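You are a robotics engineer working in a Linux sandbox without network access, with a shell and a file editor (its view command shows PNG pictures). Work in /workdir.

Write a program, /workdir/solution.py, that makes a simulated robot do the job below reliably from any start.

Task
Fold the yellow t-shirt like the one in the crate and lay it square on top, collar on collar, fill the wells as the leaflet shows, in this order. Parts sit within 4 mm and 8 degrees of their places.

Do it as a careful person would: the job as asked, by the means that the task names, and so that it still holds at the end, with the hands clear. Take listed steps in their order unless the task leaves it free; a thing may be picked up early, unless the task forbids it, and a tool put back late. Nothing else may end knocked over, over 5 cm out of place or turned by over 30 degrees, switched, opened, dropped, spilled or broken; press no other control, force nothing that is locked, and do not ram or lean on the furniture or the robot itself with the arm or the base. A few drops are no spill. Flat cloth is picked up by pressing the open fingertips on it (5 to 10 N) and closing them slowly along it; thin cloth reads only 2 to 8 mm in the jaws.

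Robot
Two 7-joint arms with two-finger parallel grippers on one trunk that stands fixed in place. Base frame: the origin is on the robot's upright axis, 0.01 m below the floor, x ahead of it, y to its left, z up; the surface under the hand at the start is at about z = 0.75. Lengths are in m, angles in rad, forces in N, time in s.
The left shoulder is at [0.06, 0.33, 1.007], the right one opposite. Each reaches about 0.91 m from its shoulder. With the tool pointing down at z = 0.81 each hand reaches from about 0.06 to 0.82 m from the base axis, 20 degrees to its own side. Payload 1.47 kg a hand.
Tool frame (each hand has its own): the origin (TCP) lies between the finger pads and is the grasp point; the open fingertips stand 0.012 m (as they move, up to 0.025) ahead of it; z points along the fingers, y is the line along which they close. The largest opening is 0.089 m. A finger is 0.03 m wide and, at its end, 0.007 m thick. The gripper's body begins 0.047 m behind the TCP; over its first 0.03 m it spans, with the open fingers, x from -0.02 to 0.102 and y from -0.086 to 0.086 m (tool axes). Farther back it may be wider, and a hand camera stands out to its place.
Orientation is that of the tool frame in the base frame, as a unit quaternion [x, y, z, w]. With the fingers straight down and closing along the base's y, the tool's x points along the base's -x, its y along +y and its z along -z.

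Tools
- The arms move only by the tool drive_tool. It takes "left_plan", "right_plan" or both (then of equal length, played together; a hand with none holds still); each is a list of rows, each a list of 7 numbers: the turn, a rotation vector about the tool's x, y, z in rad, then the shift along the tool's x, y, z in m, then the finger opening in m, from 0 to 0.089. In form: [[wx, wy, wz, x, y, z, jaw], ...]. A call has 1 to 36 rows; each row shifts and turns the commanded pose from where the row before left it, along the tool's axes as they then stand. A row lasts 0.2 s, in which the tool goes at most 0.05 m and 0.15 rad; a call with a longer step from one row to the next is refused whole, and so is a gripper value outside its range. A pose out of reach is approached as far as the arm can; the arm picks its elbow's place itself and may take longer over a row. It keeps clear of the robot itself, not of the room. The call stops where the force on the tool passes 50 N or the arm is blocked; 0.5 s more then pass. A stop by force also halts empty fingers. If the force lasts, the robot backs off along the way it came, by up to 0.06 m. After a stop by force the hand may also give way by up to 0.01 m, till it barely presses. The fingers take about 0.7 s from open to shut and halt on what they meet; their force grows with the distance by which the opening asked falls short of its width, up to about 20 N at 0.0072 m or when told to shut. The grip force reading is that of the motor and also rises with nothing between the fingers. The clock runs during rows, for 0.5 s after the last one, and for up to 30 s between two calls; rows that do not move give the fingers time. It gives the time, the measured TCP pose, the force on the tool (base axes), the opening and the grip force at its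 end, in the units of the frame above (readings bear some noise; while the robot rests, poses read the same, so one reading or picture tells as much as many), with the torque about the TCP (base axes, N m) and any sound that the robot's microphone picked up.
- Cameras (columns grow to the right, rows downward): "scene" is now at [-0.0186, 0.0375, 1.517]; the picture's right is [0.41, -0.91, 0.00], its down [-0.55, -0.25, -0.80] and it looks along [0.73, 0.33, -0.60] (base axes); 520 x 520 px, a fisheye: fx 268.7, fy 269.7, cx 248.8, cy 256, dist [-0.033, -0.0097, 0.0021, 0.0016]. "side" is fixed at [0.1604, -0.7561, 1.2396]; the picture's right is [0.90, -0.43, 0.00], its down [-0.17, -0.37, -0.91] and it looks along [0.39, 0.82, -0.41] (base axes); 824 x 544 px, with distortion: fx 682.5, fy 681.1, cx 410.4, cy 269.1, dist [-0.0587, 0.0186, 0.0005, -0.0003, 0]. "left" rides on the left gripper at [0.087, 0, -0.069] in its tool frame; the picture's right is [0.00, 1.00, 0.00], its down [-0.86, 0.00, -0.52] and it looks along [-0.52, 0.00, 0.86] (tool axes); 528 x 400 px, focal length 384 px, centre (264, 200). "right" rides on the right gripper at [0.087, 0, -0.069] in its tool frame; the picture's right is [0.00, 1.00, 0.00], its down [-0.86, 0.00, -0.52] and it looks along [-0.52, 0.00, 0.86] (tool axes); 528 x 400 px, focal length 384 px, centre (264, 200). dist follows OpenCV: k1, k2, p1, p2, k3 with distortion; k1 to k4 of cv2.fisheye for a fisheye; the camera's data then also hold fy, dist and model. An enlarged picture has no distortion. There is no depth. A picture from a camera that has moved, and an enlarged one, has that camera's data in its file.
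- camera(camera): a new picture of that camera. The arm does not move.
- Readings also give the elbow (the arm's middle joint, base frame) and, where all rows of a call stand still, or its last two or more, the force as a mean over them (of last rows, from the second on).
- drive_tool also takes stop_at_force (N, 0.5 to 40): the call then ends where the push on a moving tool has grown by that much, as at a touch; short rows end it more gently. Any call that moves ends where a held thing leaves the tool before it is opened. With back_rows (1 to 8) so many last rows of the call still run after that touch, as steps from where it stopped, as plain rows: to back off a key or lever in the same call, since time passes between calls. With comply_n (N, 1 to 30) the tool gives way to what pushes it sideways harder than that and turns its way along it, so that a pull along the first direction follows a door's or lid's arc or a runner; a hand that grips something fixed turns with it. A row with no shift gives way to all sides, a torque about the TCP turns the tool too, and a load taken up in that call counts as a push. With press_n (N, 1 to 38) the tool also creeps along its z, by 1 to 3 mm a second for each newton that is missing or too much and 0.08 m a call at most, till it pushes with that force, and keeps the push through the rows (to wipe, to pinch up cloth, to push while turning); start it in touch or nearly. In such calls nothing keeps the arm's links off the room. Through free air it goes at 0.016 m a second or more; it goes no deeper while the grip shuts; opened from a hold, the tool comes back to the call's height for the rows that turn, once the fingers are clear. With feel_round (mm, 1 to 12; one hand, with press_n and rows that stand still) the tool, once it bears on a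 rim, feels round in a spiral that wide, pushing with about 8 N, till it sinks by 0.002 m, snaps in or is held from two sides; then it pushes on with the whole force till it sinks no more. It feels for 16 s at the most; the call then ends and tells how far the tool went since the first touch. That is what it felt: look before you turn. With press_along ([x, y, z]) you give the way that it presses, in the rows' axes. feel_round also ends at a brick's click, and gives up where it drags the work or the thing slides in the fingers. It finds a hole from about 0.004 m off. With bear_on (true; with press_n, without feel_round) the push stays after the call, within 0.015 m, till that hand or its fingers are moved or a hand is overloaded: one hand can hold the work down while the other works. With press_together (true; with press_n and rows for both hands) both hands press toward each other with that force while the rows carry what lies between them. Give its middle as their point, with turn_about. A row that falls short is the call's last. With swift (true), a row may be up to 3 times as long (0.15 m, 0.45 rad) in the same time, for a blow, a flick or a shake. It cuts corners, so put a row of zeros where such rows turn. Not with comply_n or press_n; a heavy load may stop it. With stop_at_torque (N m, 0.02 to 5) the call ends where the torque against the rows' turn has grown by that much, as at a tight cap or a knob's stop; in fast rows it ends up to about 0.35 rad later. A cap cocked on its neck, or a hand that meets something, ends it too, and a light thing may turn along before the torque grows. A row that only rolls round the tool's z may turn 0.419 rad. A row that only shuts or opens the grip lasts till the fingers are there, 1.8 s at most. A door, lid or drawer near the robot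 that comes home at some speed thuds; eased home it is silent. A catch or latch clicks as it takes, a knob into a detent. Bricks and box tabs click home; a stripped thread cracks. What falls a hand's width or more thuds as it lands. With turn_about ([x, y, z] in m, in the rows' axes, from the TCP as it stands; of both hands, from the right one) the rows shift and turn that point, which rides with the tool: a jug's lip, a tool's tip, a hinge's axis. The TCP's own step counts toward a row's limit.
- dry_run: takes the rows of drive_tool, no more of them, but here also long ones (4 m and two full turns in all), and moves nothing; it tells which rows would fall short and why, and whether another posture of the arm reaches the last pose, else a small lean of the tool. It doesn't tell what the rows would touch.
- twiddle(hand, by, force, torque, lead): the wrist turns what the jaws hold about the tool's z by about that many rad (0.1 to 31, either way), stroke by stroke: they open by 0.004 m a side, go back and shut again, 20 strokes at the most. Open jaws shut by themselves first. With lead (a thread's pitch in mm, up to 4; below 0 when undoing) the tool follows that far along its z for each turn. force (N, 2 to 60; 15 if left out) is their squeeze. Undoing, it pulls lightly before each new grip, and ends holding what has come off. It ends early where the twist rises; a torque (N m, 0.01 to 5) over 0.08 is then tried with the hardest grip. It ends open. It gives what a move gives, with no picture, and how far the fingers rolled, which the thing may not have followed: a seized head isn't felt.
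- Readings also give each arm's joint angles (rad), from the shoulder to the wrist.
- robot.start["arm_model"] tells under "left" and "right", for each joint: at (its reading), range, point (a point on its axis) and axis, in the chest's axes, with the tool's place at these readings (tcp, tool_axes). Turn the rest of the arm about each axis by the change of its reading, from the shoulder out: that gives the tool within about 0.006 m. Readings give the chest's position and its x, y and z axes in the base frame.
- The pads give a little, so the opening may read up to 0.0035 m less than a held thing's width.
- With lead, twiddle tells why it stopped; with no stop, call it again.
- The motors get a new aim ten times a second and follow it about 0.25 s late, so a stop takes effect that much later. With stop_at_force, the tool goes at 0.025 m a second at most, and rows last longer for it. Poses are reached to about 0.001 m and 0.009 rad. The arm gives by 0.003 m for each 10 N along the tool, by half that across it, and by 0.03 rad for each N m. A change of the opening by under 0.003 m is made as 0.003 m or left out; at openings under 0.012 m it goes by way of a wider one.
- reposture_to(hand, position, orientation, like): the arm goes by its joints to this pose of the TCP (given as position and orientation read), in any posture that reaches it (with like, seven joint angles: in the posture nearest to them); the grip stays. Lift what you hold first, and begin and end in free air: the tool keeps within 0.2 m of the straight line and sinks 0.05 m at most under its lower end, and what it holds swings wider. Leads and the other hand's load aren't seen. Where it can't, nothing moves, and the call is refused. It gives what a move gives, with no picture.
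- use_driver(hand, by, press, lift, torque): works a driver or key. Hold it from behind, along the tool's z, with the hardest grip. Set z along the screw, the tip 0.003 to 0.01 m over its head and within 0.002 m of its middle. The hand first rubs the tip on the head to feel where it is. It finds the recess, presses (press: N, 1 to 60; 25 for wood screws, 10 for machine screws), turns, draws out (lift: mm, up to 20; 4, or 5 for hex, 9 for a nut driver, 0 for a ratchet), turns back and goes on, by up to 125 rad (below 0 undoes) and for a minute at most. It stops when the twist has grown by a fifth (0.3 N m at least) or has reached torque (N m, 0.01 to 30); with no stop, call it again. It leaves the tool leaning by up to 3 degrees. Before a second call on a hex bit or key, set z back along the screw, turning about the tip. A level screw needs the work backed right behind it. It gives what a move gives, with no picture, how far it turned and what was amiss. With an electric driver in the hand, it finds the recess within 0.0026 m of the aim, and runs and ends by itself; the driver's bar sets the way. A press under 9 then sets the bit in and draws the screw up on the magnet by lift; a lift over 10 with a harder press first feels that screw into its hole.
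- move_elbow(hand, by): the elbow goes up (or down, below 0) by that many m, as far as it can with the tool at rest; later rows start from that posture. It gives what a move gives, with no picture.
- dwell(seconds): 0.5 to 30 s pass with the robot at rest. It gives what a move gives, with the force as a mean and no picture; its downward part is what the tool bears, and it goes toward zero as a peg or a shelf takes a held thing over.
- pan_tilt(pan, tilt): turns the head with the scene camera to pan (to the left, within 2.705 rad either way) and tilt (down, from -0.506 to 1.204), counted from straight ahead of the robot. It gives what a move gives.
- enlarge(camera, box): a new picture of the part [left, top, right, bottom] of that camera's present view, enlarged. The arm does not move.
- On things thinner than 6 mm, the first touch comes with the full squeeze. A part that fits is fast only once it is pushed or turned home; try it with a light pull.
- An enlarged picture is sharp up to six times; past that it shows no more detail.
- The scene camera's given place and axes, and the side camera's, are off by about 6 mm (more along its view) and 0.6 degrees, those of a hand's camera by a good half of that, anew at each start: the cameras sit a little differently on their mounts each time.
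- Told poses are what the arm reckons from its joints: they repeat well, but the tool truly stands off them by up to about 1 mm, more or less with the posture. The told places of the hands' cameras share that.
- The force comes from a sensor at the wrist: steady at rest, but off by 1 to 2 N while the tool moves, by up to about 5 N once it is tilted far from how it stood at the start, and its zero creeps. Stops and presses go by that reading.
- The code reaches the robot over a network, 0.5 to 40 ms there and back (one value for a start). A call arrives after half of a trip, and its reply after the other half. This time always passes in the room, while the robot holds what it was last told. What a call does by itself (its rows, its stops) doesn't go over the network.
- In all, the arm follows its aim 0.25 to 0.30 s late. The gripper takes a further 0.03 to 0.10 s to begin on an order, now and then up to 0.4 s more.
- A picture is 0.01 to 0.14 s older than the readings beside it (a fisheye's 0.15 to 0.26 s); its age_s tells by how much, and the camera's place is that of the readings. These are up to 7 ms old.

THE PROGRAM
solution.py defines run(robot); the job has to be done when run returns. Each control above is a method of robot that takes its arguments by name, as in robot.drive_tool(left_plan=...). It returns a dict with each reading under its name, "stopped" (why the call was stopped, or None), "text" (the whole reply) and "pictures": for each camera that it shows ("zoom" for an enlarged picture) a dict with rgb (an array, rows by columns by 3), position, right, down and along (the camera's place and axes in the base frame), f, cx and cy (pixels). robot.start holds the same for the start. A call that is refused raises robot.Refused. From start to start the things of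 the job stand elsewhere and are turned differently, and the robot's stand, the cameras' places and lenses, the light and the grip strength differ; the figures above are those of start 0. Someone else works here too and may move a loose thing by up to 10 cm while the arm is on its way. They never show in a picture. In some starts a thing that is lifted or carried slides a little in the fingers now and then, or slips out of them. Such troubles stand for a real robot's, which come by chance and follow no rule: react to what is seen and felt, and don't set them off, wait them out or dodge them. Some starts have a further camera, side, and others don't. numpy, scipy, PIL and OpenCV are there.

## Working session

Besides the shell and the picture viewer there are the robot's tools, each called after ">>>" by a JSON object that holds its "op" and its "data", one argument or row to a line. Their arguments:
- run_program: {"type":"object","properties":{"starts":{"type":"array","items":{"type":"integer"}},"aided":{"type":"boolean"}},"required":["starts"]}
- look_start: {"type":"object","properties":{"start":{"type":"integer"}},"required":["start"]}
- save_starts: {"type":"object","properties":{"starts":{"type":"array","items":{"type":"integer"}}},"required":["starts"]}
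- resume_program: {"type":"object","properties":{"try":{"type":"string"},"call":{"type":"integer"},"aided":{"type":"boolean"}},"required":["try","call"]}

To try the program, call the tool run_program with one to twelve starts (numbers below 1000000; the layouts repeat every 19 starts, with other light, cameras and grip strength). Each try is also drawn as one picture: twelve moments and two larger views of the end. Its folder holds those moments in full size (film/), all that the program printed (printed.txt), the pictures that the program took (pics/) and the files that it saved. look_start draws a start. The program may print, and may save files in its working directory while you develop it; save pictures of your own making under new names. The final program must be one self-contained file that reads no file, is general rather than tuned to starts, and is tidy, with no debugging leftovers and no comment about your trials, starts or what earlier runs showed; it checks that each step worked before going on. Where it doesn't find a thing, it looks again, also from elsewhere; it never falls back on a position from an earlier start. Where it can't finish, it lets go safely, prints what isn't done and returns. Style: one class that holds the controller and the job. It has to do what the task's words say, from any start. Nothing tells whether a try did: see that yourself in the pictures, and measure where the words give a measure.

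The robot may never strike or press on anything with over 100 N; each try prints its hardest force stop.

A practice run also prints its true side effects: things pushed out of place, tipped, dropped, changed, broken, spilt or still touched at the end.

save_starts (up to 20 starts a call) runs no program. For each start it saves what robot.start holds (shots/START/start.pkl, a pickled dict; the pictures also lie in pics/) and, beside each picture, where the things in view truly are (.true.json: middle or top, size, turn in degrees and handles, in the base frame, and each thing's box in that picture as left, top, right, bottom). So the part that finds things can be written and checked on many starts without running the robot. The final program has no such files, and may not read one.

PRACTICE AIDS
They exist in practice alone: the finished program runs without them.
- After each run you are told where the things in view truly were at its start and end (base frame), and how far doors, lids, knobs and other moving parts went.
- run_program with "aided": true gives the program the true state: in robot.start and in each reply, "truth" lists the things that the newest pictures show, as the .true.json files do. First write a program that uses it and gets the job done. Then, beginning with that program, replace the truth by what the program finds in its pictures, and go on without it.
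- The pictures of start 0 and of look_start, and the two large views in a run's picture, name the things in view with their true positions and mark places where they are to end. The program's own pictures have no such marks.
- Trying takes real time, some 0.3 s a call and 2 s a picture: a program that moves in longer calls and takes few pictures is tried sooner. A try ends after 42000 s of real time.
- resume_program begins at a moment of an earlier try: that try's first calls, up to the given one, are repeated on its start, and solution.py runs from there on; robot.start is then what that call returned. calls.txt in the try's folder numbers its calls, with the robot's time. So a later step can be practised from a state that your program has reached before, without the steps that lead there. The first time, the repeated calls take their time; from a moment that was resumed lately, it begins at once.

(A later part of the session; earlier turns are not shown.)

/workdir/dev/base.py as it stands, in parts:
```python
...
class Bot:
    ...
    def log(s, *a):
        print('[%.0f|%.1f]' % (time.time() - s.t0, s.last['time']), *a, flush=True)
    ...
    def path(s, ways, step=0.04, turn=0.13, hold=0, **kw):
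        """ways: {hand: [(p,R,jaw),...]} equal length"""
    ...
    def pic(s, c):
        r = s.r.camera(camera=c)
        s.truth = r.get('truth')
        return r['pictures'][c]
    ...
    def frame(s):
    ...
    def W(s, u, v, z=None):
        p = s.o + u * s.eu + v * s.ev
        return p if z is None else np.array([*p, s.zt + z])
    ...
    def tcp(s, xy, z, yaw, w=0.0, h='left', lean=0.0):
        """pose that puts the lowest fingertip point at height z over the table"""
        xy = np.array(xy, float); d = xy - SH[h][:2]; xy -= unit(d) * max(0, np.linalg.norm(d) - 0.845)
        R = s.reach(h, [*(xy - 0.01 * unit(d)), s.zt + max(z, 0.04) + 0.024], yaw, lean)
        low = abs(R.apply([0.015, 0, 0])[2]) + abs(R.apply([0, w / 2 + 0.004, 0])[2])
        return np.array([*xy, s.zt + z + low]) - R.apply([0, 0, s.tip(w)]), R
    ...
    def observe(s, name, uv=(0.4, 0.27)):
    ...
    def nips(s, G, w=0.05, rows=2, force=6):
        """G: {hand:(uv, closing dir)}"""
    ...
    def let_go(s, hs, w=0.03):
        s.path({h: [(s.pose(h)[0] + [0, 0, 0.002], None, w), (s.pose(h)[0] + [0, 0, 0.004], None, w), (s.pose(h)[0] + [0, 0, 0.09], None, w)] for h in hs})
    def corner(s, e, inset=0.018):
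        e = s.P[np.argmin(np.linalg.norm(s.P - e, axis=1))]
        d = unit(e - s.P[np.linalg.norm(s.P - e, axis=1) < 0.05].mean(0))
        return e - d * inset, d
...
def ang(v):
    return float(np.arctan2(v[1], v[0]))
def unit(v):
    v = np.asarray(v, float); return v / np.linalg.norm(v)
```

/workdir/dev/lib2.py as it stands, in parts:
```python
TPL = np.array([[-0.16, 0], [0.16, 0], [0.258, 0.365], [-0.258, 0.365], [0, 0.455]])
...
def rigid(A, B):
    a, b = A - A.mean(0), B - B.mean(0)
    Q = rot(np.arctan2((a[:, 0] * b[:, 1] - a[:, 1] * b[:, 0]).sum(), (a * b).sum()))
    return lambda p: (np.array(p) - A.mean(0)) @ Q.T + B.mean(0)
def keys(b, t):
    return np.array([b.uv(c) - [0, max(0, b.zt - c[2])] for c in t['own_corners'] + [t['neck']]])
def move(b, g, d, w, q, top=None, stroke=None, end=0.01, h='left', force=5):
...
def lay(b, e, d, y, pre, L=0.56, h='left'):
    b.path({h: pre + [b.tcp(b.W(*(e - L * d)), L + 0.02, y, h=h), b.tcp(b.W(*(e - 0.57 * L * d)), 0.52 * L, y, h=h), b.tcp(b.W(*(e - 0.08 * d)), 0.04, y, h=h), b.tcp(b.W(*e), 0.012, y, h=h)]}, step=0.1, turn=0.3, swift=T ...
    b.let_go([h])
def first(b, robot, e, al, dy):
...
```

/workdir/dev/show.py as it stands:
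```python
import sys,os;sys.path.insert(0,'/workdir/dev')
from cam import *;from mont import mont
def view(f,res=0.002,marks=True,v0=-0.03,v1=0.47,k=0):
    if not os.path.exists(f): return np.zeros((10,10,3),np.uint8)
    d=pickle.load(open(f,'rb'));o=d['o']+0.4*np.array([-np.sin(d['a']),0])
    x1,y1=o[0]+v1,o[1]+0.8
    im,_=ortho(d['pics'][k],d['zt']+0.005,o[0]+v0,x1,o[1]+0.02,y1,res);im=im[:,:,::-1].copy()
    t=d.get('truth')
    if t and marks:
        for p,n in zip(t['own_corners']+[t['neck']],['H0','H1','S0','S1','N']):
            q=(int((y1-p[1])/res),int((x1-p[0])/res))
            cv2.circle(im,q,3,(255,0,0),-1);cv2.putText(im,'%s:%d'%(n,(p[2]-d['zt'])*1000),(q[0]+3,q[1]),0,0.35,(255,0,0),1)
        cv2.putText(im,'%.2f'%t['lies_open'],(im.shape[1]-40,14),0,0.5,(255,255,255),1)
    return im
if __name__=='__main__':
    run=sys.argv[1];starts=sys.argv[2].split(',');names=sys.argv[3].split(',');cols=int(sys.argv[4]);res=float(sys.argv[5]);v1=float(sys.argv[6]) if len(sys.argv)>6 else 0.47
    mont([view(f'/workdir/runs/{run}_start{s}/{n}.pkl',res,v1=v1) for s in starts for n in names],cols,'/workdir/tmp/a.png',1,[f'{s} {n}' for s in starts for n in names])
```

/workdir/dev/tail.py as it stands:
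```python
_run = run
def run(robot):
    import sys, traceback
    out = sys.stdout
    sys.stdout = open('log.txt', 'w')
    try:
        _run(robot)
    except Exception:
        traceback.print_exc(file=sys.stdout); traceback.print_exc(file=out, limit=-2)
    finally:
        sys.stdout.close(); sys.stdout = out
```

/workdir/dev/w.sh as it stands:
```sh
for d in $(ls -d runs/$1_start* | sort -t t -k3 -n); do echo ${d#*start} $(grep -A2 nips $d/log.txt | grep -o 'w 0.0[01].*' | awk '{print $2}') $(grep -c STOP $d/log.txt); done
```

View /workdir/tmp/a.png

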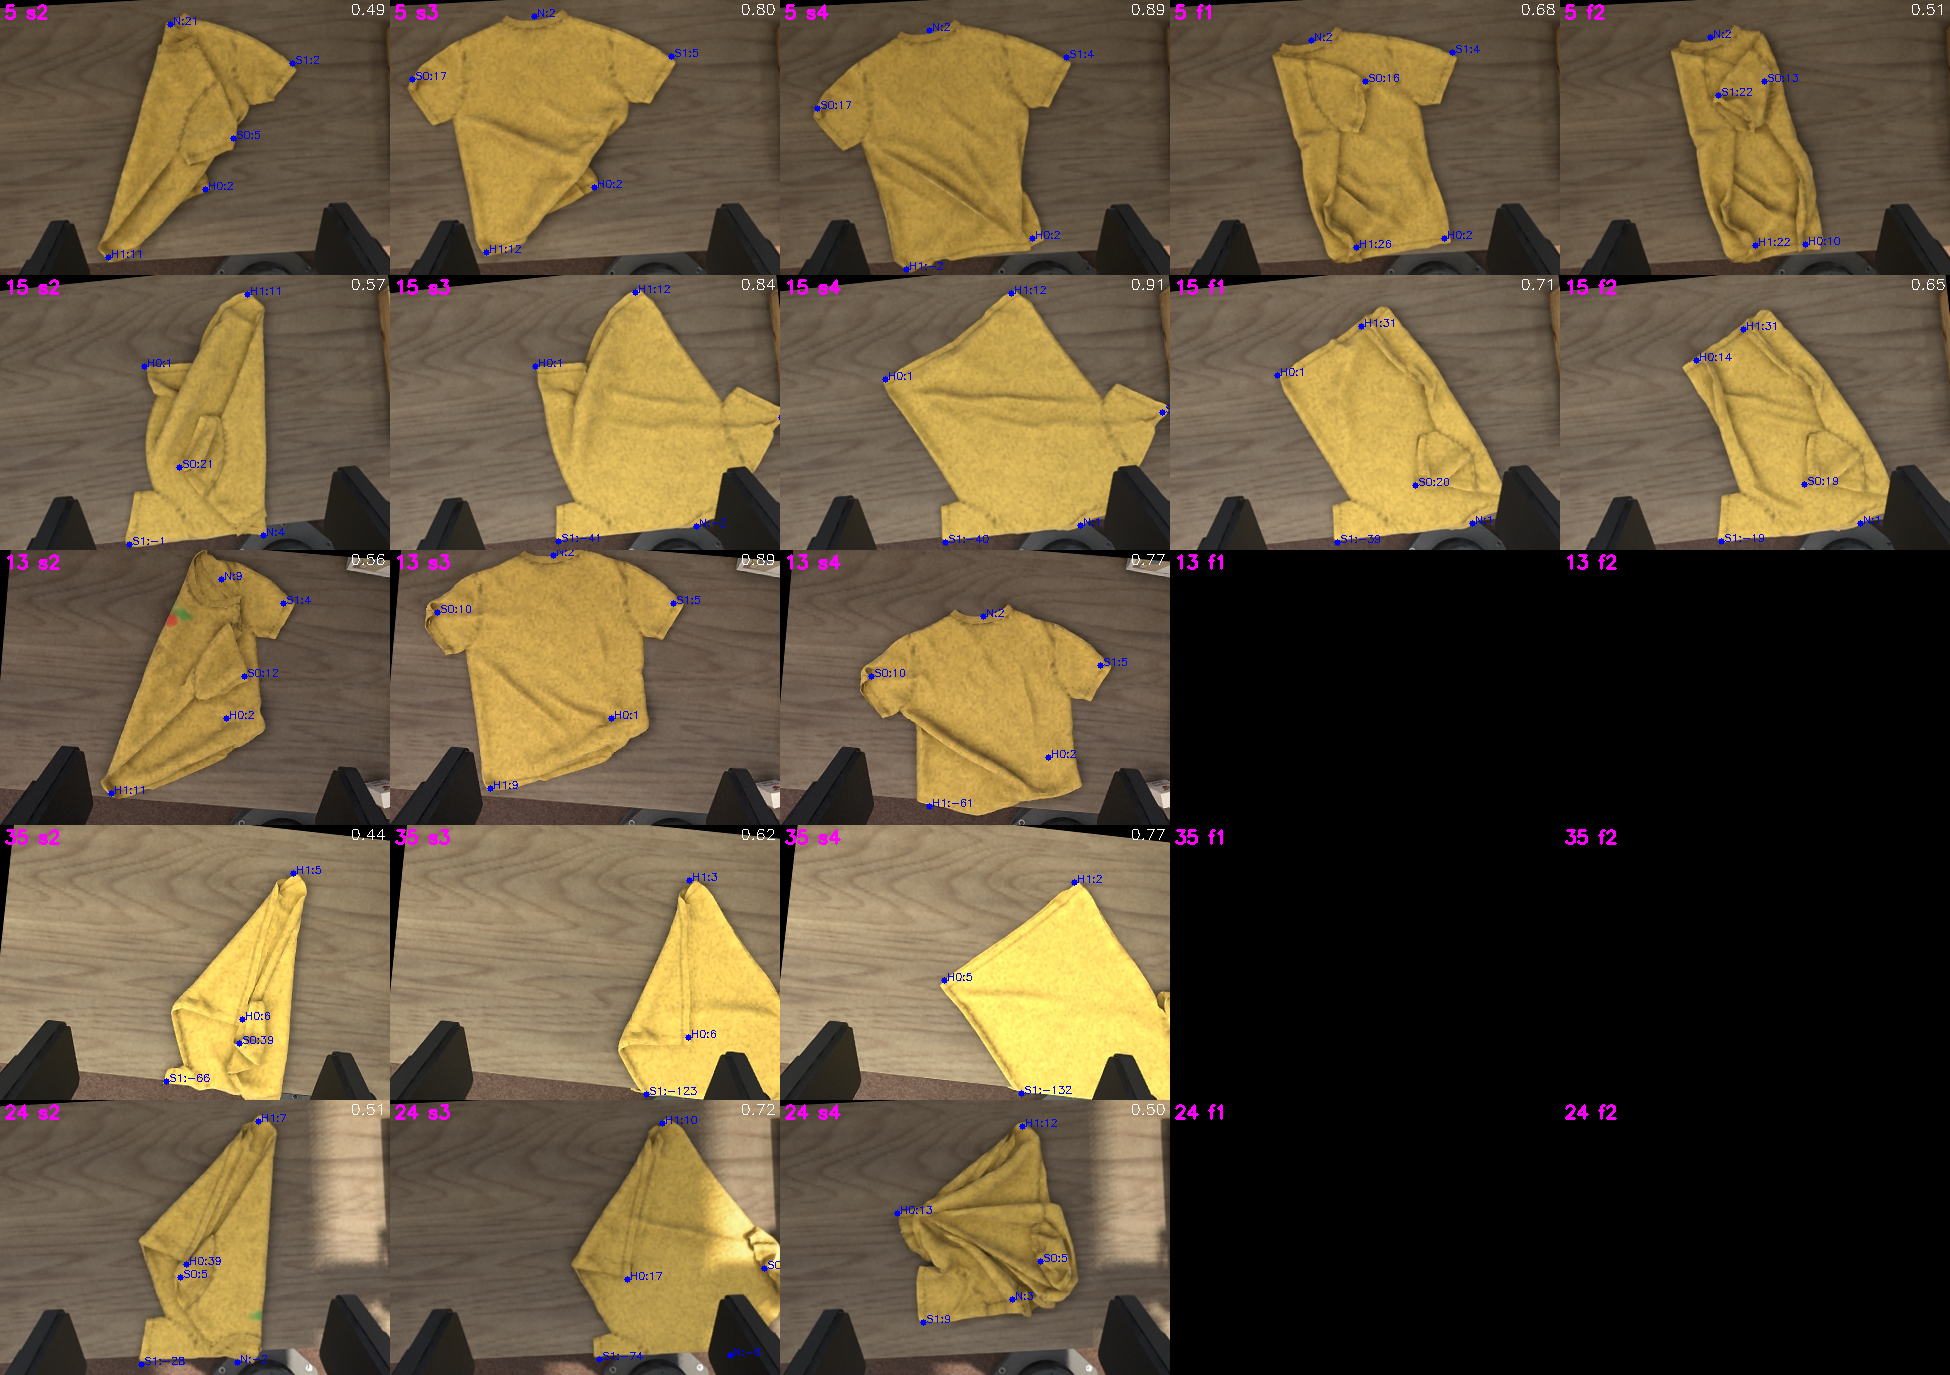

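```bash
cd /workdir
cat > dev/e9.py <<'EOF'
def safe(p): return np.array([np.clip(p[0], 0.1, 0.8), np.clip(p[1], 0.02, 0.5)])
def run(robot):
    b = Bot(robot); b.frame()
    k = [5, 8, 12, 13, 15, 16, 18, 24, 27, 31, 34, 35].index(b.start)
    first(b, robot, [0.12, 0.28], 0.1, 0.3)
    C = keys(b, b.observe('s1')); uc = 0.40
    d0 = unit(C[1] - C[3]); n0 = np.array([d0[1], -d0[0]])
    F = b.P[np.argmax(b.P @ (n0 + 0.4 * d0))]; hem = unit(F - C[1]); xf = 0.16 - np.linalg.norm(F - C[1])
    mode = k % 4; out = np.array([-hem[1], hem[0]])
    if mode == 0: g, d, xh = b.corner(C[1], 0.012)[0], d0, 0.16
    elif mode == 1: g, d, xh = (F + C[1]) / 2 - 0.008 * out, out, (0.16 + xf) / 2
    elif mode == 2: g, d, xh = b.corner(F, 0.022)[0], hem, xf
    else: g, d, xh = b.corner(F, 0.015)[0], out, xf
    b.log('xh', xh)
    b.nips({'left': (g, d)}, 0.05, 1); y = b.yaws['left']
    pre = [b.tcp(b.W(*(g + (C[3] - g) * s)), z, y) for s, z in [(0.05, 0.06), (0.45, 0.14), (0.9, 0.3)]]
    e = np.array([uc + xh, 0.02]); d1 = unit([xh, -0.27]); tw = ang(d if mode != 2 else out) - ang(d1)
    lay(b, e, d1, y + tw, pre, 0.5 + 0.4 * xh)
    for n in (2, 3, 4):
        t = b.observe('s%d' % n); C = keys(b, t)
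        if n == 2: f = rigid(np.array([[xh, 0], TPL[4]]), np.array([e, C[4]])); f0 = f; f = lambda p: f0(p) - f0(TPL[4]) + C[4]
        else: f = rigid(TPL[[i, 4]], C[[i, 4]])
        if np.linalg.norm(C[2] - C[3]) > 0.46: break
        if n == 4: return
        err = np.linalg.norm(f(TPL) - C, axis=1); z = [c[2] for c in t['own_corners']]; b.log(np.round(err, 3))
        i = 2 + int(z[3] > z[2] if min(err[2:4]) > 0.15 else err[3] > err[2])
        q = f(TPL[i]); p = C[i]
        out = unit(q - p); b0 = unit(f(TPL[i] * [2, 1]) - q)
        edge = b.m[np.linalg.norm(b.UV - p, axis=-1) < 0.03].mean() < 0.6
        bis = b.corner(p)[1] if edge else b0 - 2 * (b0 @ out) * out
        move(b, safe(p - 0.012 * bis), bis, 0.04 if edge else 0.035, safe(q), None, 0.04 * b0)
    f = rigid(TPL[2:], C[2:]); up = f([0, 1]) - f([0, 0])
    P = b.P[abs((b.P - f([0, 0])) @ [up[1], -up[0]]) < 0.004]; g = safe(P[np.argmin(P @ up)] + 0.02 * up)
    b.nips({'left': (g, up)}, 0.04, 1); y = b.yaws['left']; D = f([0, 0.17])[1]
    b.path({'left': [b.tcp(b.W(*g), 0.02, y), b.tcp(b.W(*(g - [0, D])), 0.01, y)]}); b.let_go(['left'])
    C = keys(b, b.observe('o1')); f = rigid(TPL[2:], C[2:]); up = f([0, 1]) - f([0, 0])
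    def side(sgn, x):
        move(b, safe(f([sgn * (x[0] - 0.004), x[1]])), f([-sgn, 0]) - f([0, 0]), 0.05, safe(f([sgn * (0.228 - x[0]), x[1]])), None, None, end=0.014)
    early = (k // 4) % 2
    if early:
        side(1, (0.25, 0.35)); side(-1, (0.25, 0.35))
    g = f([0, 0.38]); b.nips({'left': (g, up)}, 0.05, 1); y = b.yaws['left']; D = 0.025 - f([0, 0])[1]
    b.path({'left': [b.tcp(b.W(*g), 0.012, y), b.tcp(b.W(*(g + [0, D])), 0.012, y)]}); b.let_go(['left'])
    C = keys(b, b.observe('o2')); f = rigid(TPL[[0, 1, 4]], C[[0, 1, 4]])
    for sgn in (1, -1):
        side(sgn, (0.16, 0.06))
        if not early: side(sgn, (0.25, 0.35))
    C = keys(b, b.observe('f1')); up = f([0, 1]) - f([0, 0])
    P = b.P[abs((b.P - f([0, 0])) @ [up[1], -up[0]]) < 0.004]; g = safe(P[np.argmin(P @ up)] + 0.012 * up)
    move(b, g, up, 0.05, C[4] - 0.02 * up, 0.17, None, end=0.025)
    b.observe('f2')
    P = b.P[abs((b.P - b.P.mean(0)) @ [up[1], -up[0]]) < 0.004]; g = P[np.argmin(P @ up)] + 0.012 * up
    b.nips({'left': (g, up)}, 0.06, 1); y = b.yaws['left']; y2 = y - np.pi * np.sign(y)
    b.path({'left': [b.tcp(b.W(*(g + 0.03 * up)), 0.1, y), b.tcp(b.W(*(g + 0.12 * up)), 0.28, y), b.tcp(b.W(uc, 0.3), 0.3, (y + y2) / 2), b.tcp(b.W(uc, 0.3), 0.3, y2)]}, step=0.049)
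    b.pic('scene')
    b.path({'left': [b.tcp(b.W(uc, 0.3), 0.245, y2), b.tcp(b.W(uc, 0.2), 0.17, y2), b.tcp(b.W(uc, 0.05), 0.012, y2)]}); b.let_go(['left'])
    b.observe('f3')
EOF
cat dev/cam.py dev/base.py dev/lib2.py dev/e9.py dev/tail.py > solution.py
```

```text
(no output)
```

>>> {"op": "run_program", "data": {
  "starts": [5,8,12,13,15,16,18,24,27,31,34,35],
  "aided": true
}}

```text
start 5: the program ran to its end; ended at 200 s after 123 calls; force stops 0; side effects: none; picture: runs/011_start5/film.png
truly, at the start (base frame, m): yellow t-shirt middle [0.538, 0.395, 0.775], its own corners (two of the hem, then the upper outer ends) [[0.483, 0.374, 0.754], [0.511, 0.419, 0.751], [0.547, 0.361, 0.75], [0.542, 0.541, 0.756]], the middle of its top edge [0.58, 0.431, 0.751], 21% lying open; coffee tin middle [0.506, -0.328, 0.796], turned 65.0 degrees; honey jar middle [0.484, -0.128, 0.781], turned -164.0 degrees; nut tin middle [0.595, -0.529, 0.777], turned 84.0 degrees; soap carton middle [0.477, -0.244, 0.784], turned -68.0 degrees; folded yellow t-shirt middle [0.708, -0.233, 0.767], turned -88.0 degrees; gift crate middle [0.713, -0.282, 0.767], turned -87.0 degrees
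truly, at the end (base frame, m): yellow t-shirt middle [0.576, 0.286, 0.772], its own corners (two of the hem, then the upper outer ends) [[0.615, 0.316, 0.753], [0.622, 0.238, 0.75], [0.735, 0.265, 0.75], [0.635, 0.412, 0.757]], the middle of its top edge [0.635, 0.303, 0.755], 27% lying open; coffee tin middle [0.506, -0.328, 0.796], turned 65.0 degrees; honey jar middle [0.484, -0.128, 0.781], turned -164.0 degrees; nut tin middle [0.595, -0.529, 0.777], turned 84.0 degrees; soap carton middle [0.477, -0.244, 0.784], turned -68.0 degrees

start 8: the program ran to its end; ended at 101 s after 56 calls; force stops 0; side effects: none; picture: runs/011_start8/film.png
truly, at the start (base frame, m): yellow t-shirt middle [0.677, 0.432, 0.76], its own corners (two of the hem, then the upper outer ends) [[0.619, 0.421, 0.739], [0.654, 0.462, 0.735], [0.68, 0.398, 0.734], [0.706, 0.576, 0.74]], the middle of its top edge [0.724, 0.462, 0.735], 20% lying open; coffee tin middle [0.507, -0.034, 0.781], turned 165.0 degrees; honey jar middle [0.474, -0.312, 0.766], turned 176.0 degrees; nut tin middle [0.489, -0.451, 0.761], turned 61.0 degrees; soap carton middle [0.504, -0.11, 0.768], turned -134.0 degrees; folded yellow t-shirt middle [0.704, -0.153, 0.752], turned -92.0 degrees; gift crate middle [0.706, -0.203, 0.751], turned -91.0 degrees
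truly, at the end (base frame, m): yellow t-shirt middle [0.767, 0.467, 0.739], its own corners (two of the hem, then the upper outer ends) [[0.704, 0.359, 0.75], [0.488, 0.59, 0.746], [0.831, 0.614, 0.734], [0.906, 0.232, 0.742]], the middle of its top edge [0.968, 0.499, 0.735], 78% lying open; coffee tin middle [0.507, -0.034, 0.781], turned 165.0 degrees; honey jar middle [0.474, -0.312, 0.766], turned 176.0 degrees; nut tin middle [0.489, -0.451, 0.761], turned 61.0 degrees; soap carton middle [0.504, -0.11, 0.768], turned -134.0 degrees

start 12: the program ran to its end; ended at 96 s after 56 calls; force stops 0; side effects: none; picture: runs/011_start12/film.png
truly, at the start (base frame, m): yellow t-shirt middle [0.618, 0.437, 0.761], its own corners (two of the hem, then the upper outer ends) [[0.559, 0.428, 0.74], [0.597, 0.467, 0.737], [0.619, 0.402, 0.736], [0.654, 0.578, 0.742]], the middle of its top edge [0.667, 0.463, 0.737], 20% lying open; coffee tin middle [0.539, -0.23, 0.782], turned -155.0 degrees; honey jar middle [0.549, -0.112, 0.767], turned 104.0 degrees; nut tin middle [0.532, -0.397, 0.763], turned -76.0 degrees; soap carton middle [0.554, -0.036, 0.77], turned 80.0 degrees; gift crate middle [0.748, -0.157, 0.753], turned -90.0 degrees; folded yellow t-shirt middle [0.744, -0.108, 0.753], turned -90.0 degrees
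truly, at the end (base frame, m): yellow t-shirt middle [0.788, 0.196, 0.748], its own corners (two of the hem, then the upper outer ends) [[0.762, 0.268, 0.754], [0.692, 0.423, 0.737], [0.873, 0.115, 0.785], [0.788, 0.059, 0.738]], the middle of its top edge [0.815, 0.03, 0.737], 33% lying open; coffee tin middle [0.539, -0.23, 0.782], turned -155.0 degrees; honey jar middle [0.549, -0.112, 0.767], turned 104.0 degrees; nut tin middle [0.532, -0.397, 0.763], turned -76.0 degrees; soap carton middle [0.554, -0.036, 0.77], turned 80.0 degrees

start 13: the program ran to its end; ended at 216 s after 131 calls; force stops 0; side effects: none; picture: runs/011_start13/film.png
truly, at the start (base frame, m): yellow t-shirt middle [0.67, 0.317, 0.764], its own corners (two of the hem, then the upper outer ends) [[0.611, 0.313, 0.743], [0.65, 0.349, 0.74], [0.669, 0.282, 0.739], [0.715, 0.456, 0.745]], the middle of its top edge [0.72, 0.341, 0.74], 21% lying open; coffee tin middle [0.466, -0.247, 0.785], turned -179.0 degrees; honey jar middle [0.444, -0.131, 0.77], turned -75.0 degrees; nut tin middle [0.41, -0.386, 0.766], turned -109.0 degrees; soap carton middle [0.461, -0.025, 0.773], turned 100.0 degrees; folded yellow t-shirt middle [0.664, -0.228, 0.756], turned -96.0 degrees; gift crate middle [0.663, -0.278, 0.756], turned -95.0 degrees
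truly, at the end (base frame, m): yellow t-shirt middle [0.712, 0.318, 0.752], its own corners (two of the hem, then the upper outer ends) [[0.726, 0.304, 0.783], [0.482, 0.324, 0.757], [0.747, 0.501, 0.739], [0.726, 0.136, 0.754]], the middle of its top edge [0.9, 0.304, 0.744], 50% lying open; coffee tin middle [0.466, -0.247, 0.785], turned -179.0 degrees; honey jar middle [0.444, -0.131, 0.77], turned -75.0 degrees; nut tin middle [0.41, -0.386, 0.766], turned -109.0 degrees; soap carton middle [0.461, -0.025, 0.773], turned 100.0 degrees; gift crate middle [0.663, -0.278, 0.756], turned -95.0 degrees

start 15: the program ran to its end; ended at 95 s after 56 calls; force stops 0; side effects: none; picture: runs/011_start15/film.png
truly, at the start (base frame, m): yellow t-shirt middle [0.639, 0.482, 0.775], its own corners (two of the hem, then the upper outer ends) [[0.589, 0.449, 0.754], [0.607, 0.5, 0.75], [0.655, 0.451, 0.75], [0.612, 0.625, 0.756]], the middle of its top edge [0.672, 0.527, 0.75], 20% lying open; coffee tin middle [0.524, -0.252, 0.796], turned -132.0 degrees; honey jar middle [0.527, -0.062, 0.781], turned 51.0 degrees; nut tin middle [0.542, -0.396, 0.777], turned 108.0 degrees; soap carton middle [0.551, -0.134, 0.784], turned -106.0 degrees; folded yellow t-shirt middle [0.741, -0.117, 0.767], turned -84.0 degrees; gift crate middle [0.75, -0.166, 0.767], turned -84.0 degrees
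truly, at the end (base frame, m): yellow t-shirt middle [0.719, 0.429, 0.757], its own corners (two of the hem, then the upper outer ends) [[0.605, 0.347, 0.75], [0.476, 0.602, 0.755], [0.84, 0.535, 0.759], [0.871, 0.213, 0.758]], the middle of its top edge [0.873, 0.378, 0.769], 65% lying open; coffee tin middle [0.524, -0.252, 0.796], turned -132.0 degrees; honey jar middle [0.527, -0.062, 0.781], turned 51.0 degrees; nut tin middle [0.542, -0.396, 0.777], turned 108.0 degrees; soap carton middle [0.551, -0.134, 0.784], turned -106.0 degrees

start 16: the program ran to its end; ended at 92 s after 56 calls; force stops 0; side effects: none; picture: runs/011_start16/film.png
truly, at the start (base frame, m): yellow t-shirt middle [0.749, 0.433, 0.762], its own corners (two of the hem, then the upper outer ends) [[0.69, 0.421, 0.741], [0.726, 0.462, 0.737], [0.752, 0.398, 0.736], [0.777, 0.576, 0.742]], the middle of its top edge [0.796, 0.462, 0.737], 20% lying open; coffee tin middle [0.473, -0.254, 0.783], turned 105.0 degrees; honey jar middle [0.522, -0.085, 0.768], turned -67.0 degrees; nut tin middle [0.495, -0.425, 0.763], turned 93.0 degrees; soap carton middle [0.525, -0.177, 0.77], turned -113.0 degrees; folded yellow t-shirt middle [0.721, -0.213, 0.754], turned -96.0 degrees; gift crate middle [0.718, -0.262, 0.753], turned -96.0 degrees
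truly, at the end (base frame, m): yellow t-shirt middle [0.819, 0.517, 0.753], its own corners (two of the hem, then the upper outer ends) [[0.814, 0.576, 0.783], [0.552, 0.457, 0.747], [0.858, 0.522, 0.761], [0.883, 0.469, 0.758]], the middle of its top edge [0.994, 0.566, 0.742], 30% lying open; coffee tin middle [0.473, -0.254, 0.783], turned 105.0 degrees; honey jar middle [0.522, -0.085, 0.768], turned -67.0 degrees; nut tin middle [0.495, -0.425, 0.763], turned 93.0 degrees; soap carton middle [0.525, -0.177, 0.77], turned -113.0 degrees

start 18: the program ran to its end; ended at 230 s after 136 calls; force stops 0; side effects: none; picture: runs/011_start18/film.png
truly, at the start (base frame, m): yellow t-shirt middle [0.765, 0.374, 0.758], its own corners (two of the hem, then the upper outer ends) [[0.713, 0.346, 0.737], [0.734, 0.395, 0.733], [0.778, 0.342, 0.733], [0.75, 0.519, 0.739]], the middle of its top edge [0.801, 0.416, 0.733], 20% lying open; coffee tin middle [0.542, -0.307, 0.779], turned -84.0 degrees; honey jar middle [0.545, -0.045, 0.764], turned -33.0 degrees; nut tin middle [0.521, -0.49, 0.76], turned -94.0 degrees; soap carton middle [0.53, -0.183, 0.767], turned 57.0 degrees; gift crate middle [0.75, -0.266, 0.75], turned -95.0 degrees; folded yellow t-shirt middle [0.751, -0.216, 0.75], turned -95.0 degrees
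truly, at the end (base frame, m): yellow t-shirt middle [0.659, 0.333, 0.751], its own corners (two of the hem, then the upper outer ends) [[0.682, 0.335, 0.741], [0.714, 0.297, 0.733], [0.734, 0.353, 0.738], [0.713, 0.304, 0.736]], the middle of its top edge [0.763, 0.3, 0.734], 25% lying open; coffee tin middle [0.542, -0.307, 0.779], turned -84.0 degrees; honey jar middle [0.545, -0.045, 0.764], turned -33.0 degrees; nut tin middle [0.521, -0.49, 0.76], turned -94.0 degrees; soap carton middle [0.53, -0.183, 0.767], turned 57.0 degrees

start 24: the program ran to its end; ended at 221 s after 136 calls; force stops 0; side effects: none; picture: runs/011_start24/film.png
truly, at the start (base frame, m): yellow t-shirt middle [0.538, 0.395, 0.77], its own corners (two of the hem, then the upper outer ends) [[0.483, 0.374, 0.749], [0.511, 0.419, 0.745], [0.547, 0.361, 0.745], [0.542, 0.541, 0.751]], the middle of its top edge [0.58, 0.431, 0.745], 21% lying open; coffee tin middle [0.506, -0.328, 0.791], turned 65.0 degrees; honey jar middle [0.484, -0.128, 0.776], turned -164.0 degrees; nut tin middle [0.595, -0.529, 0.772], turned 84.0 degrees; soap carton middle [0.477, -0.244, 0.779], turned -68.0 degrees; gift crate middle [0.713, -0.282, 0.762], turned -87.0 degrees; folded yellow t-shirt middle [0.708, -0.233, 0.762], turned -88.0 degrees
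truly, at the end (base frame, m): yellow t-shirt middle [0.549, 0.296, 0.763], its own corners (two of the hem, then the upper outer ends) [[0.382, 0.252, 0.699], [0.595, 0.275, 0.746], [0.693, 0.226, 0.751], [0.656, 0.427, 0.746]], the middle of its top edge [0.659, 0.285, 0.748], 32% lying open; coffee tin middle [0.506, -0.328, 0.791], turned 65.0 degrees; honey jar middle [0.484, -0.128, 0.776], turned -164.0 degrees; nut tin middle [0.595, -0.529, 0.772], turned 84.0 degrees; soap carton middle [0.477, -0.244, 0.779], turned -68.0 degrees

start 27: the program ran to its end; ended at 224 s after 134 calls; force stops 0; side effects: none; picture: runs/011_start27/film.png
truly, at the start (base frame, m): yellow t-shirt middle [0.677, 0.432, 0.768], its own corners (two of the hem, then the upper outer ends) [[0.619, 0.421, 0.748], [0.654, 0.462, 0.744], [0.68, 0.398, 0.743], [0.706, 0.576, 0.749]], the middle of its top edge [0.724, 0.462, 0.744], 20% lying open; coffee tin middle [0.507, -0.034, 0.789], turned 165.0 degrees; honey jar middle [0.474, -0.312, 0.774], turned 176.0 degrees; nut tin middle [0.489, -0.451, 0.77], turned 61.0 degrees; soap carton middle [0.504, -0.11, 0.777], turned -134.0 degrees; gift crate middle [0.706, -0.203, 0.76], turned -91.0 degrees; folded yellow t-shirt middle [0.704, -0.153, 0.76], turned -92.0 degrees
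truly, at the end (base frame, m): yellow t-shirt middle [0.588, 0.401, 0.762], its own corners (two of the hem, then the upper outer ends) [[0.667, 0.468, 0.744], [0.649, 0.39, 0.743], [0.712, 0.391, 0.757], [0.718, 0.467, 0.749]], the middle of its top edge [0.656, 0.426, 0.766], 25% lying open; coffee tin middle [0.507, -0.034, 0.789], turned 165.0 degrees; honey jar middle [0.474, -0.312, 0.774], turned 176.0 degrees; nut tin middle [0.489, -0.451, 0.77], turned 61.0 degrees; soap carton middle [0.504, -0.11, 0.777], turned -134.0 degrees

start 31: the program ran to its end; ended at 99 s after 56 calls; force stops 0; side effects: none; picture: runs/011_start31/film.png
truly, at the start (base frame, m): yellow t-shirt middle [0.618, 0.437, 0.759], its own corners (two of the hem, then the upper outer ends) [[0.559, 0.428, 0.738], [0.597, 0.467, 0.734], [0.619, 0.402, 0.733], [0.654, 0.578, 0.739]], the middle of its top edge [0.667, 0.463, 0.734], 20% lying open; coffee tin middle [0.539, -0.23, 0.78], turned -155.0 degrees; honey jar middle [0.549, -0.112, 0.765], turned 104.0 degrees; nut tin middle [0.532, -0.397, 0.76], turned -76.0 degrees; soap carton middle [0.554, -0.036, 0.767], turned 80.0 degrees; folded yellow t-shirt middle [0.744, -0.108, 0.751], turned -90.0 degrees; gift crate middle [0.748, -0.157, 0.75], turned -90.0 degrees
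truly, at the end (base frame, m): yellow t-shirt middle [0.772, 0.413, 0.741], its own corners (two of the hem, then the upper outer ends) [[0.684, 0.358, 0.734], [0.525, 0.46, 0.734], [0.849, 0.591, 0.733], [0.9, 0.194, 0.733]], the middle of its top edge [0.96, 0.446, 0.734], 66% lying open; coffee tin middle [0.539, -0.23, 0.78], turned -155.0 degrees; honey jar middle [0.549, -0.112, 0.765], turned 104.0 degrees; nut tin middle [0.532, -0.397, 0.76], turned -76.0 degrees; soap carton middle [0.554, -0.036, 0.767], turned 80.0 degrees

start 34: the program ran to its end; ended at 95 s after 56 calls; force stops 0; side effects: none; picture: runs/011_start34/film.png
truly, at the start (base frame, m): yellow t-shirt middle [0.639, 0.482, 0.768], its own corners (two of the hem, then the upper outer ends) [[0.589, 0.449, 0.747], [0.607, 0.5, 0.743], [0.655, 0.451, 0.742], [0.612, 0.625, 0.748]], the middle of its top edge [0.672, 0.527, 0.743], 20% lying open; coffee tin middle [0.524, -0.252, 0.789], turned -132.0 degrees; honey jar middle [0.527, -0.062, 0.774], turned 51.0 degrees; nut tin middle [0.542, -0.396, 0.769], turned 108.0 degrees; soap carton middle [0.551, -0.134, 0.776], turned -106.0 degrees; gift crate middle [0.75, -0.166, 0.759], turned -84.0 degrees; folded yellow t-shirt middle [0.741, -0.117, 0.76], turned -84.0 degrees
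truly, at the end (base frame, m): yellow t-shirt middle [0.76, 0.209, 0.756], its own corners (two of the hem, then the upper outer ends) [[0.646, 0.196, 0.743], [0.727, 0.384, 0.743], [0.862, 0.102, 0.754], [0.864, 0.251, 0.746]], the middle of its top edge [0.81, 0.116, 0.747], 34% lying open; coffee tin middle [0.524, -0.252, 0.789], turned -132.0 degrees; honey jar middle [0.527, -0.062, 0.774], turned 51.0 degrees; nut tin middle [0.542, -0.396, 0.769], turned 108.0 degrees; soap carton middle [0.551, -0.134, 0.776], turned -106.0 degrees

start 35: the program ran to its end; ended at 79 s after 52 calls; force stops 0; side effects: none; picture: runs/011_start35/film.png
truly, at the start (base frame, m): yellow t-shirt middle [0.749, 0.433, 0.774], its own corners (two of the hem, then the upper outer ends) [[0.69, 0.421, 0.753], [0.726, 0.462, 0.749], [0.752, 0.398, 0.748], [0.777, 0.576, 0.754]], the middle of its top edge [0.796, 0.462, 0.749], 20% lying open; coffee tin middle [0.473, -0.254, 0.795], turned 105.0 degrees; honey jar middle [0.522, -0.085, 0.78], turned -67.0 degrees; nut tin middle [0.495, -0.425, 0.775], turned 93.0 degrees; soap carton middle [0.525, -0.177, 0.782], turned -113.0 degrees
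truly, at the end (base frame, m): yellow t-shirt middle [0.797, 0.502, 0.759], its own corners (two of the hem, then the upper outer ends) [[0.76, 0.574, 0.772], [0.516, 0.469, 0.76], [0.862, 0.605, 0.774], [1.007, 0.427, 0.761]], the middle of its top edge [0.922, 0.579, 0.756], 43% lying open; coffee tin middle [0.473, -0.254, 0.795], turned 105.0 degrees; honey jar middle [0.522, -0.085, 0.78], turned -67.0 degrees; nut tin middle [0.495, -0.425, 0.775], turned 93.0 degrees; soap carton middle [0.525, -0.177, 0.782], turned -113.0 degrees
```

```bash
cd /workdir; sh dev/w.sh 011; ls runs/011_*/o1.pkl; python dev/show.py 011 5,15,27,8,16,31,12,18,34,13,24,35 s2,s3,s4 6 0.0024 0.52
```

```text
5 0.0025 0.0032 0.0036 0.0036 0.0047 0.0021 0.0025 0.0036 0.004 0
8 0.0023 0.0023 0.0062 0.0035 0
12 0.0023 0.0042 0.0042 0
13 0.0024 0.0036 0.0027 0.0041 0.0044 0.0056 0.0041 0.006 0
15 0.0019 0.0033 0.0044 0.0022 0
16 0.0026 0.0032 0.0032 0.0045 0
18 0.0021 0.0053 0.0032 0.0039 0.006 0.0028 0.0037 0.006 0.0039 0.0069 0
24 0.0023 0.0069 0.0036 0.0036 0.0069 0.0036 0.0056 0.0036 0.0053 0.0076 0
27 0.0024 0.0043 0.006 0.0043 0.0041 0.0048 0.0036 0.0067 0
31 0.0024 0.0037 0.0068 0.0044 0
34 0.0026 0.0045 0.0035 0.0064 0
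35 0.0023 0.0037 0.0064 0
runs/011_start13/o1.pkl
runs/011_start18/o1.pkl
runs/011_start24/o1.pkl
runs/011_start27/o1.pkl
runs/011_start5/o1.pkl
```

View /workdir/tmp/a.png

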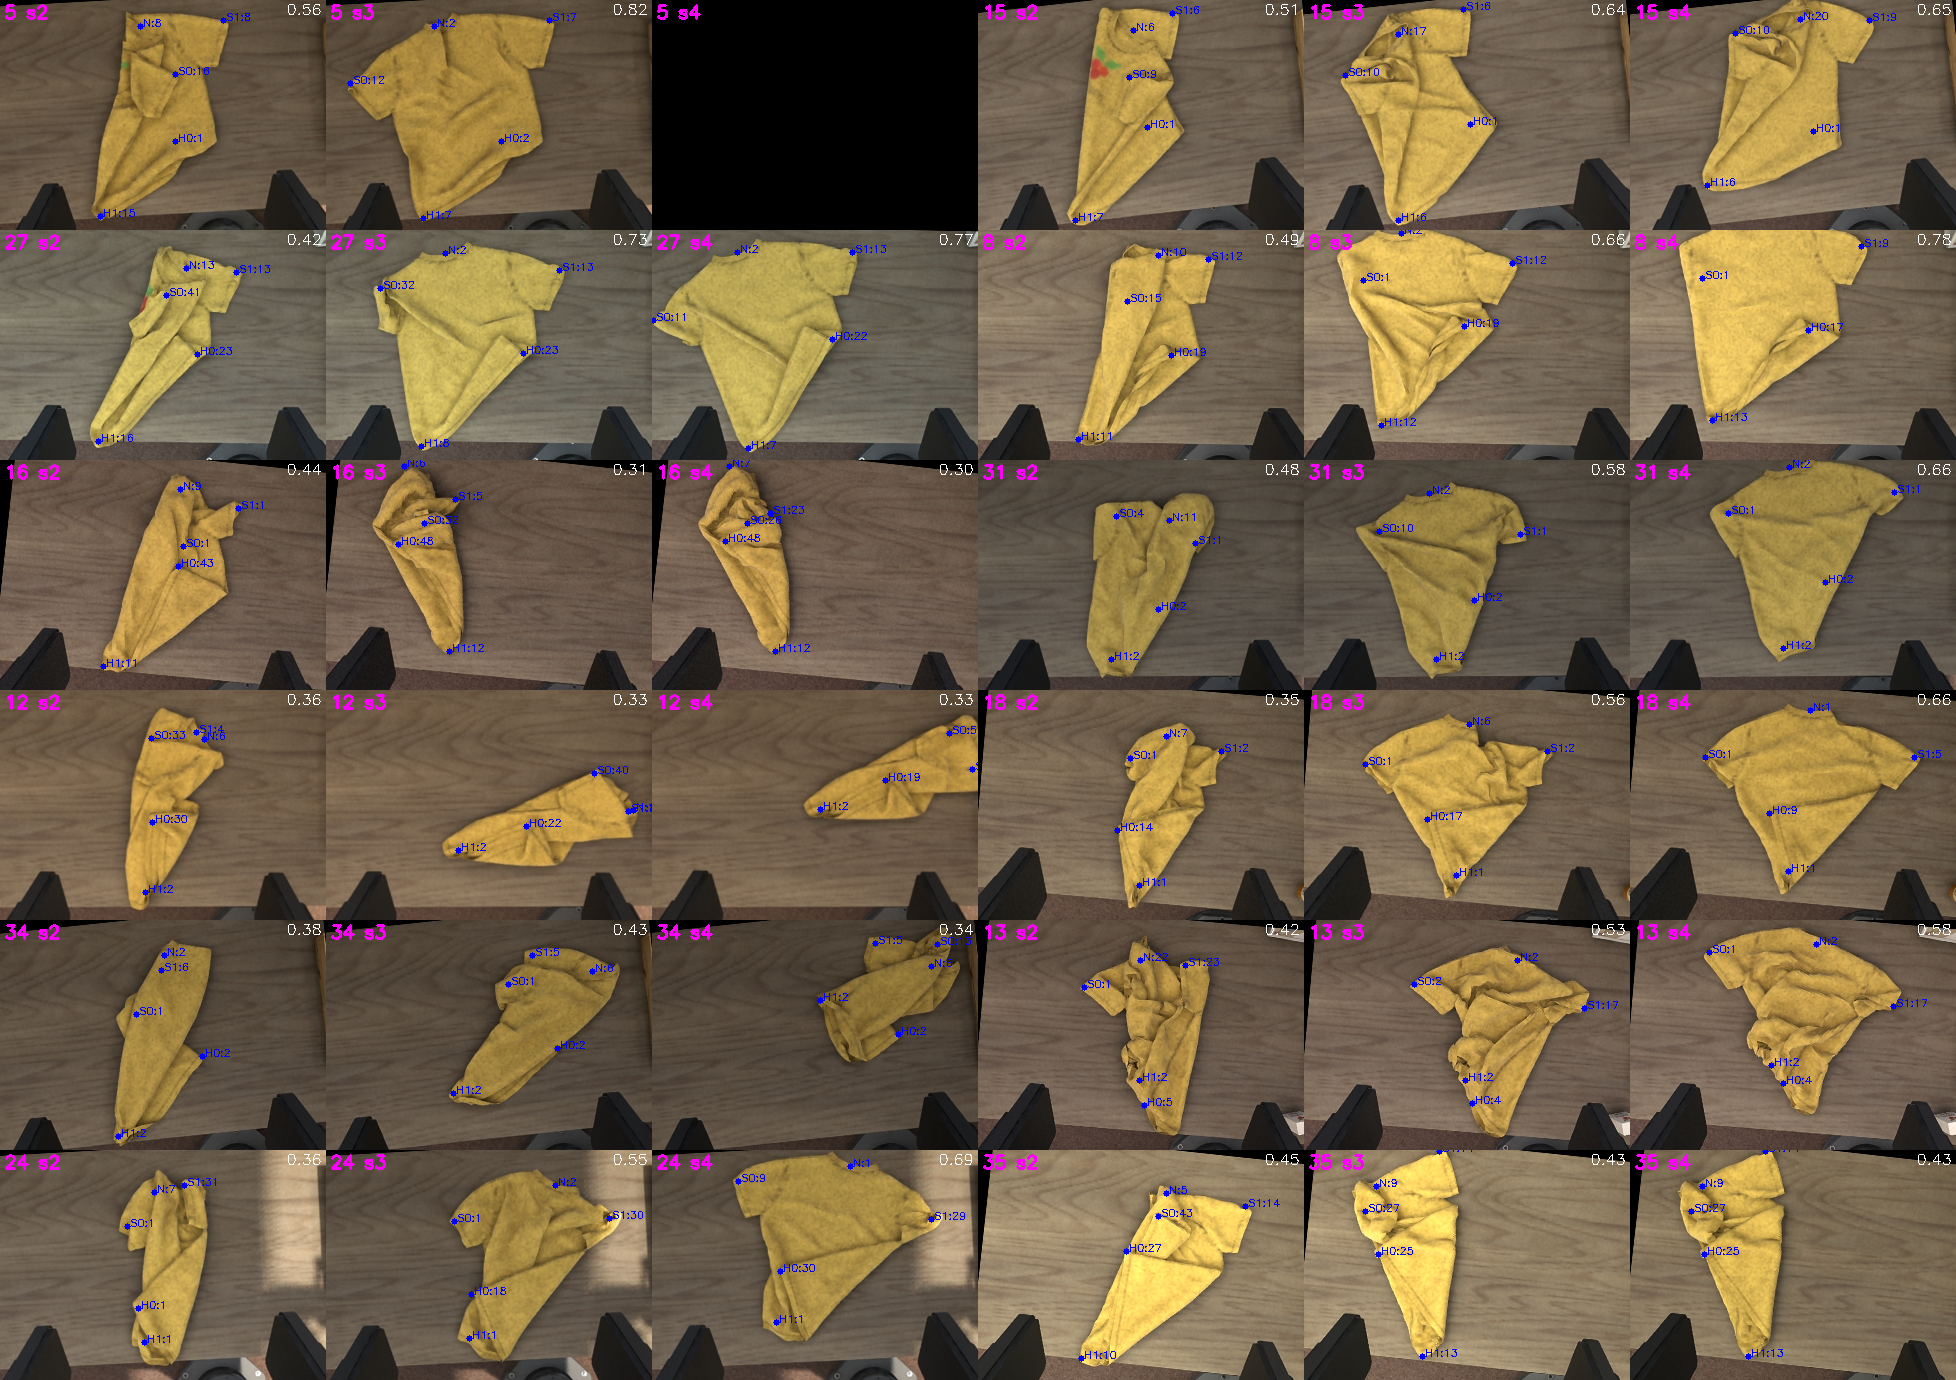

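```bash
cd /workdir; python dev/show.py 011 5,18,24,27 o1,o2,f1,f2,f3 5 0.002 0.54
```

```text
(no output)
```

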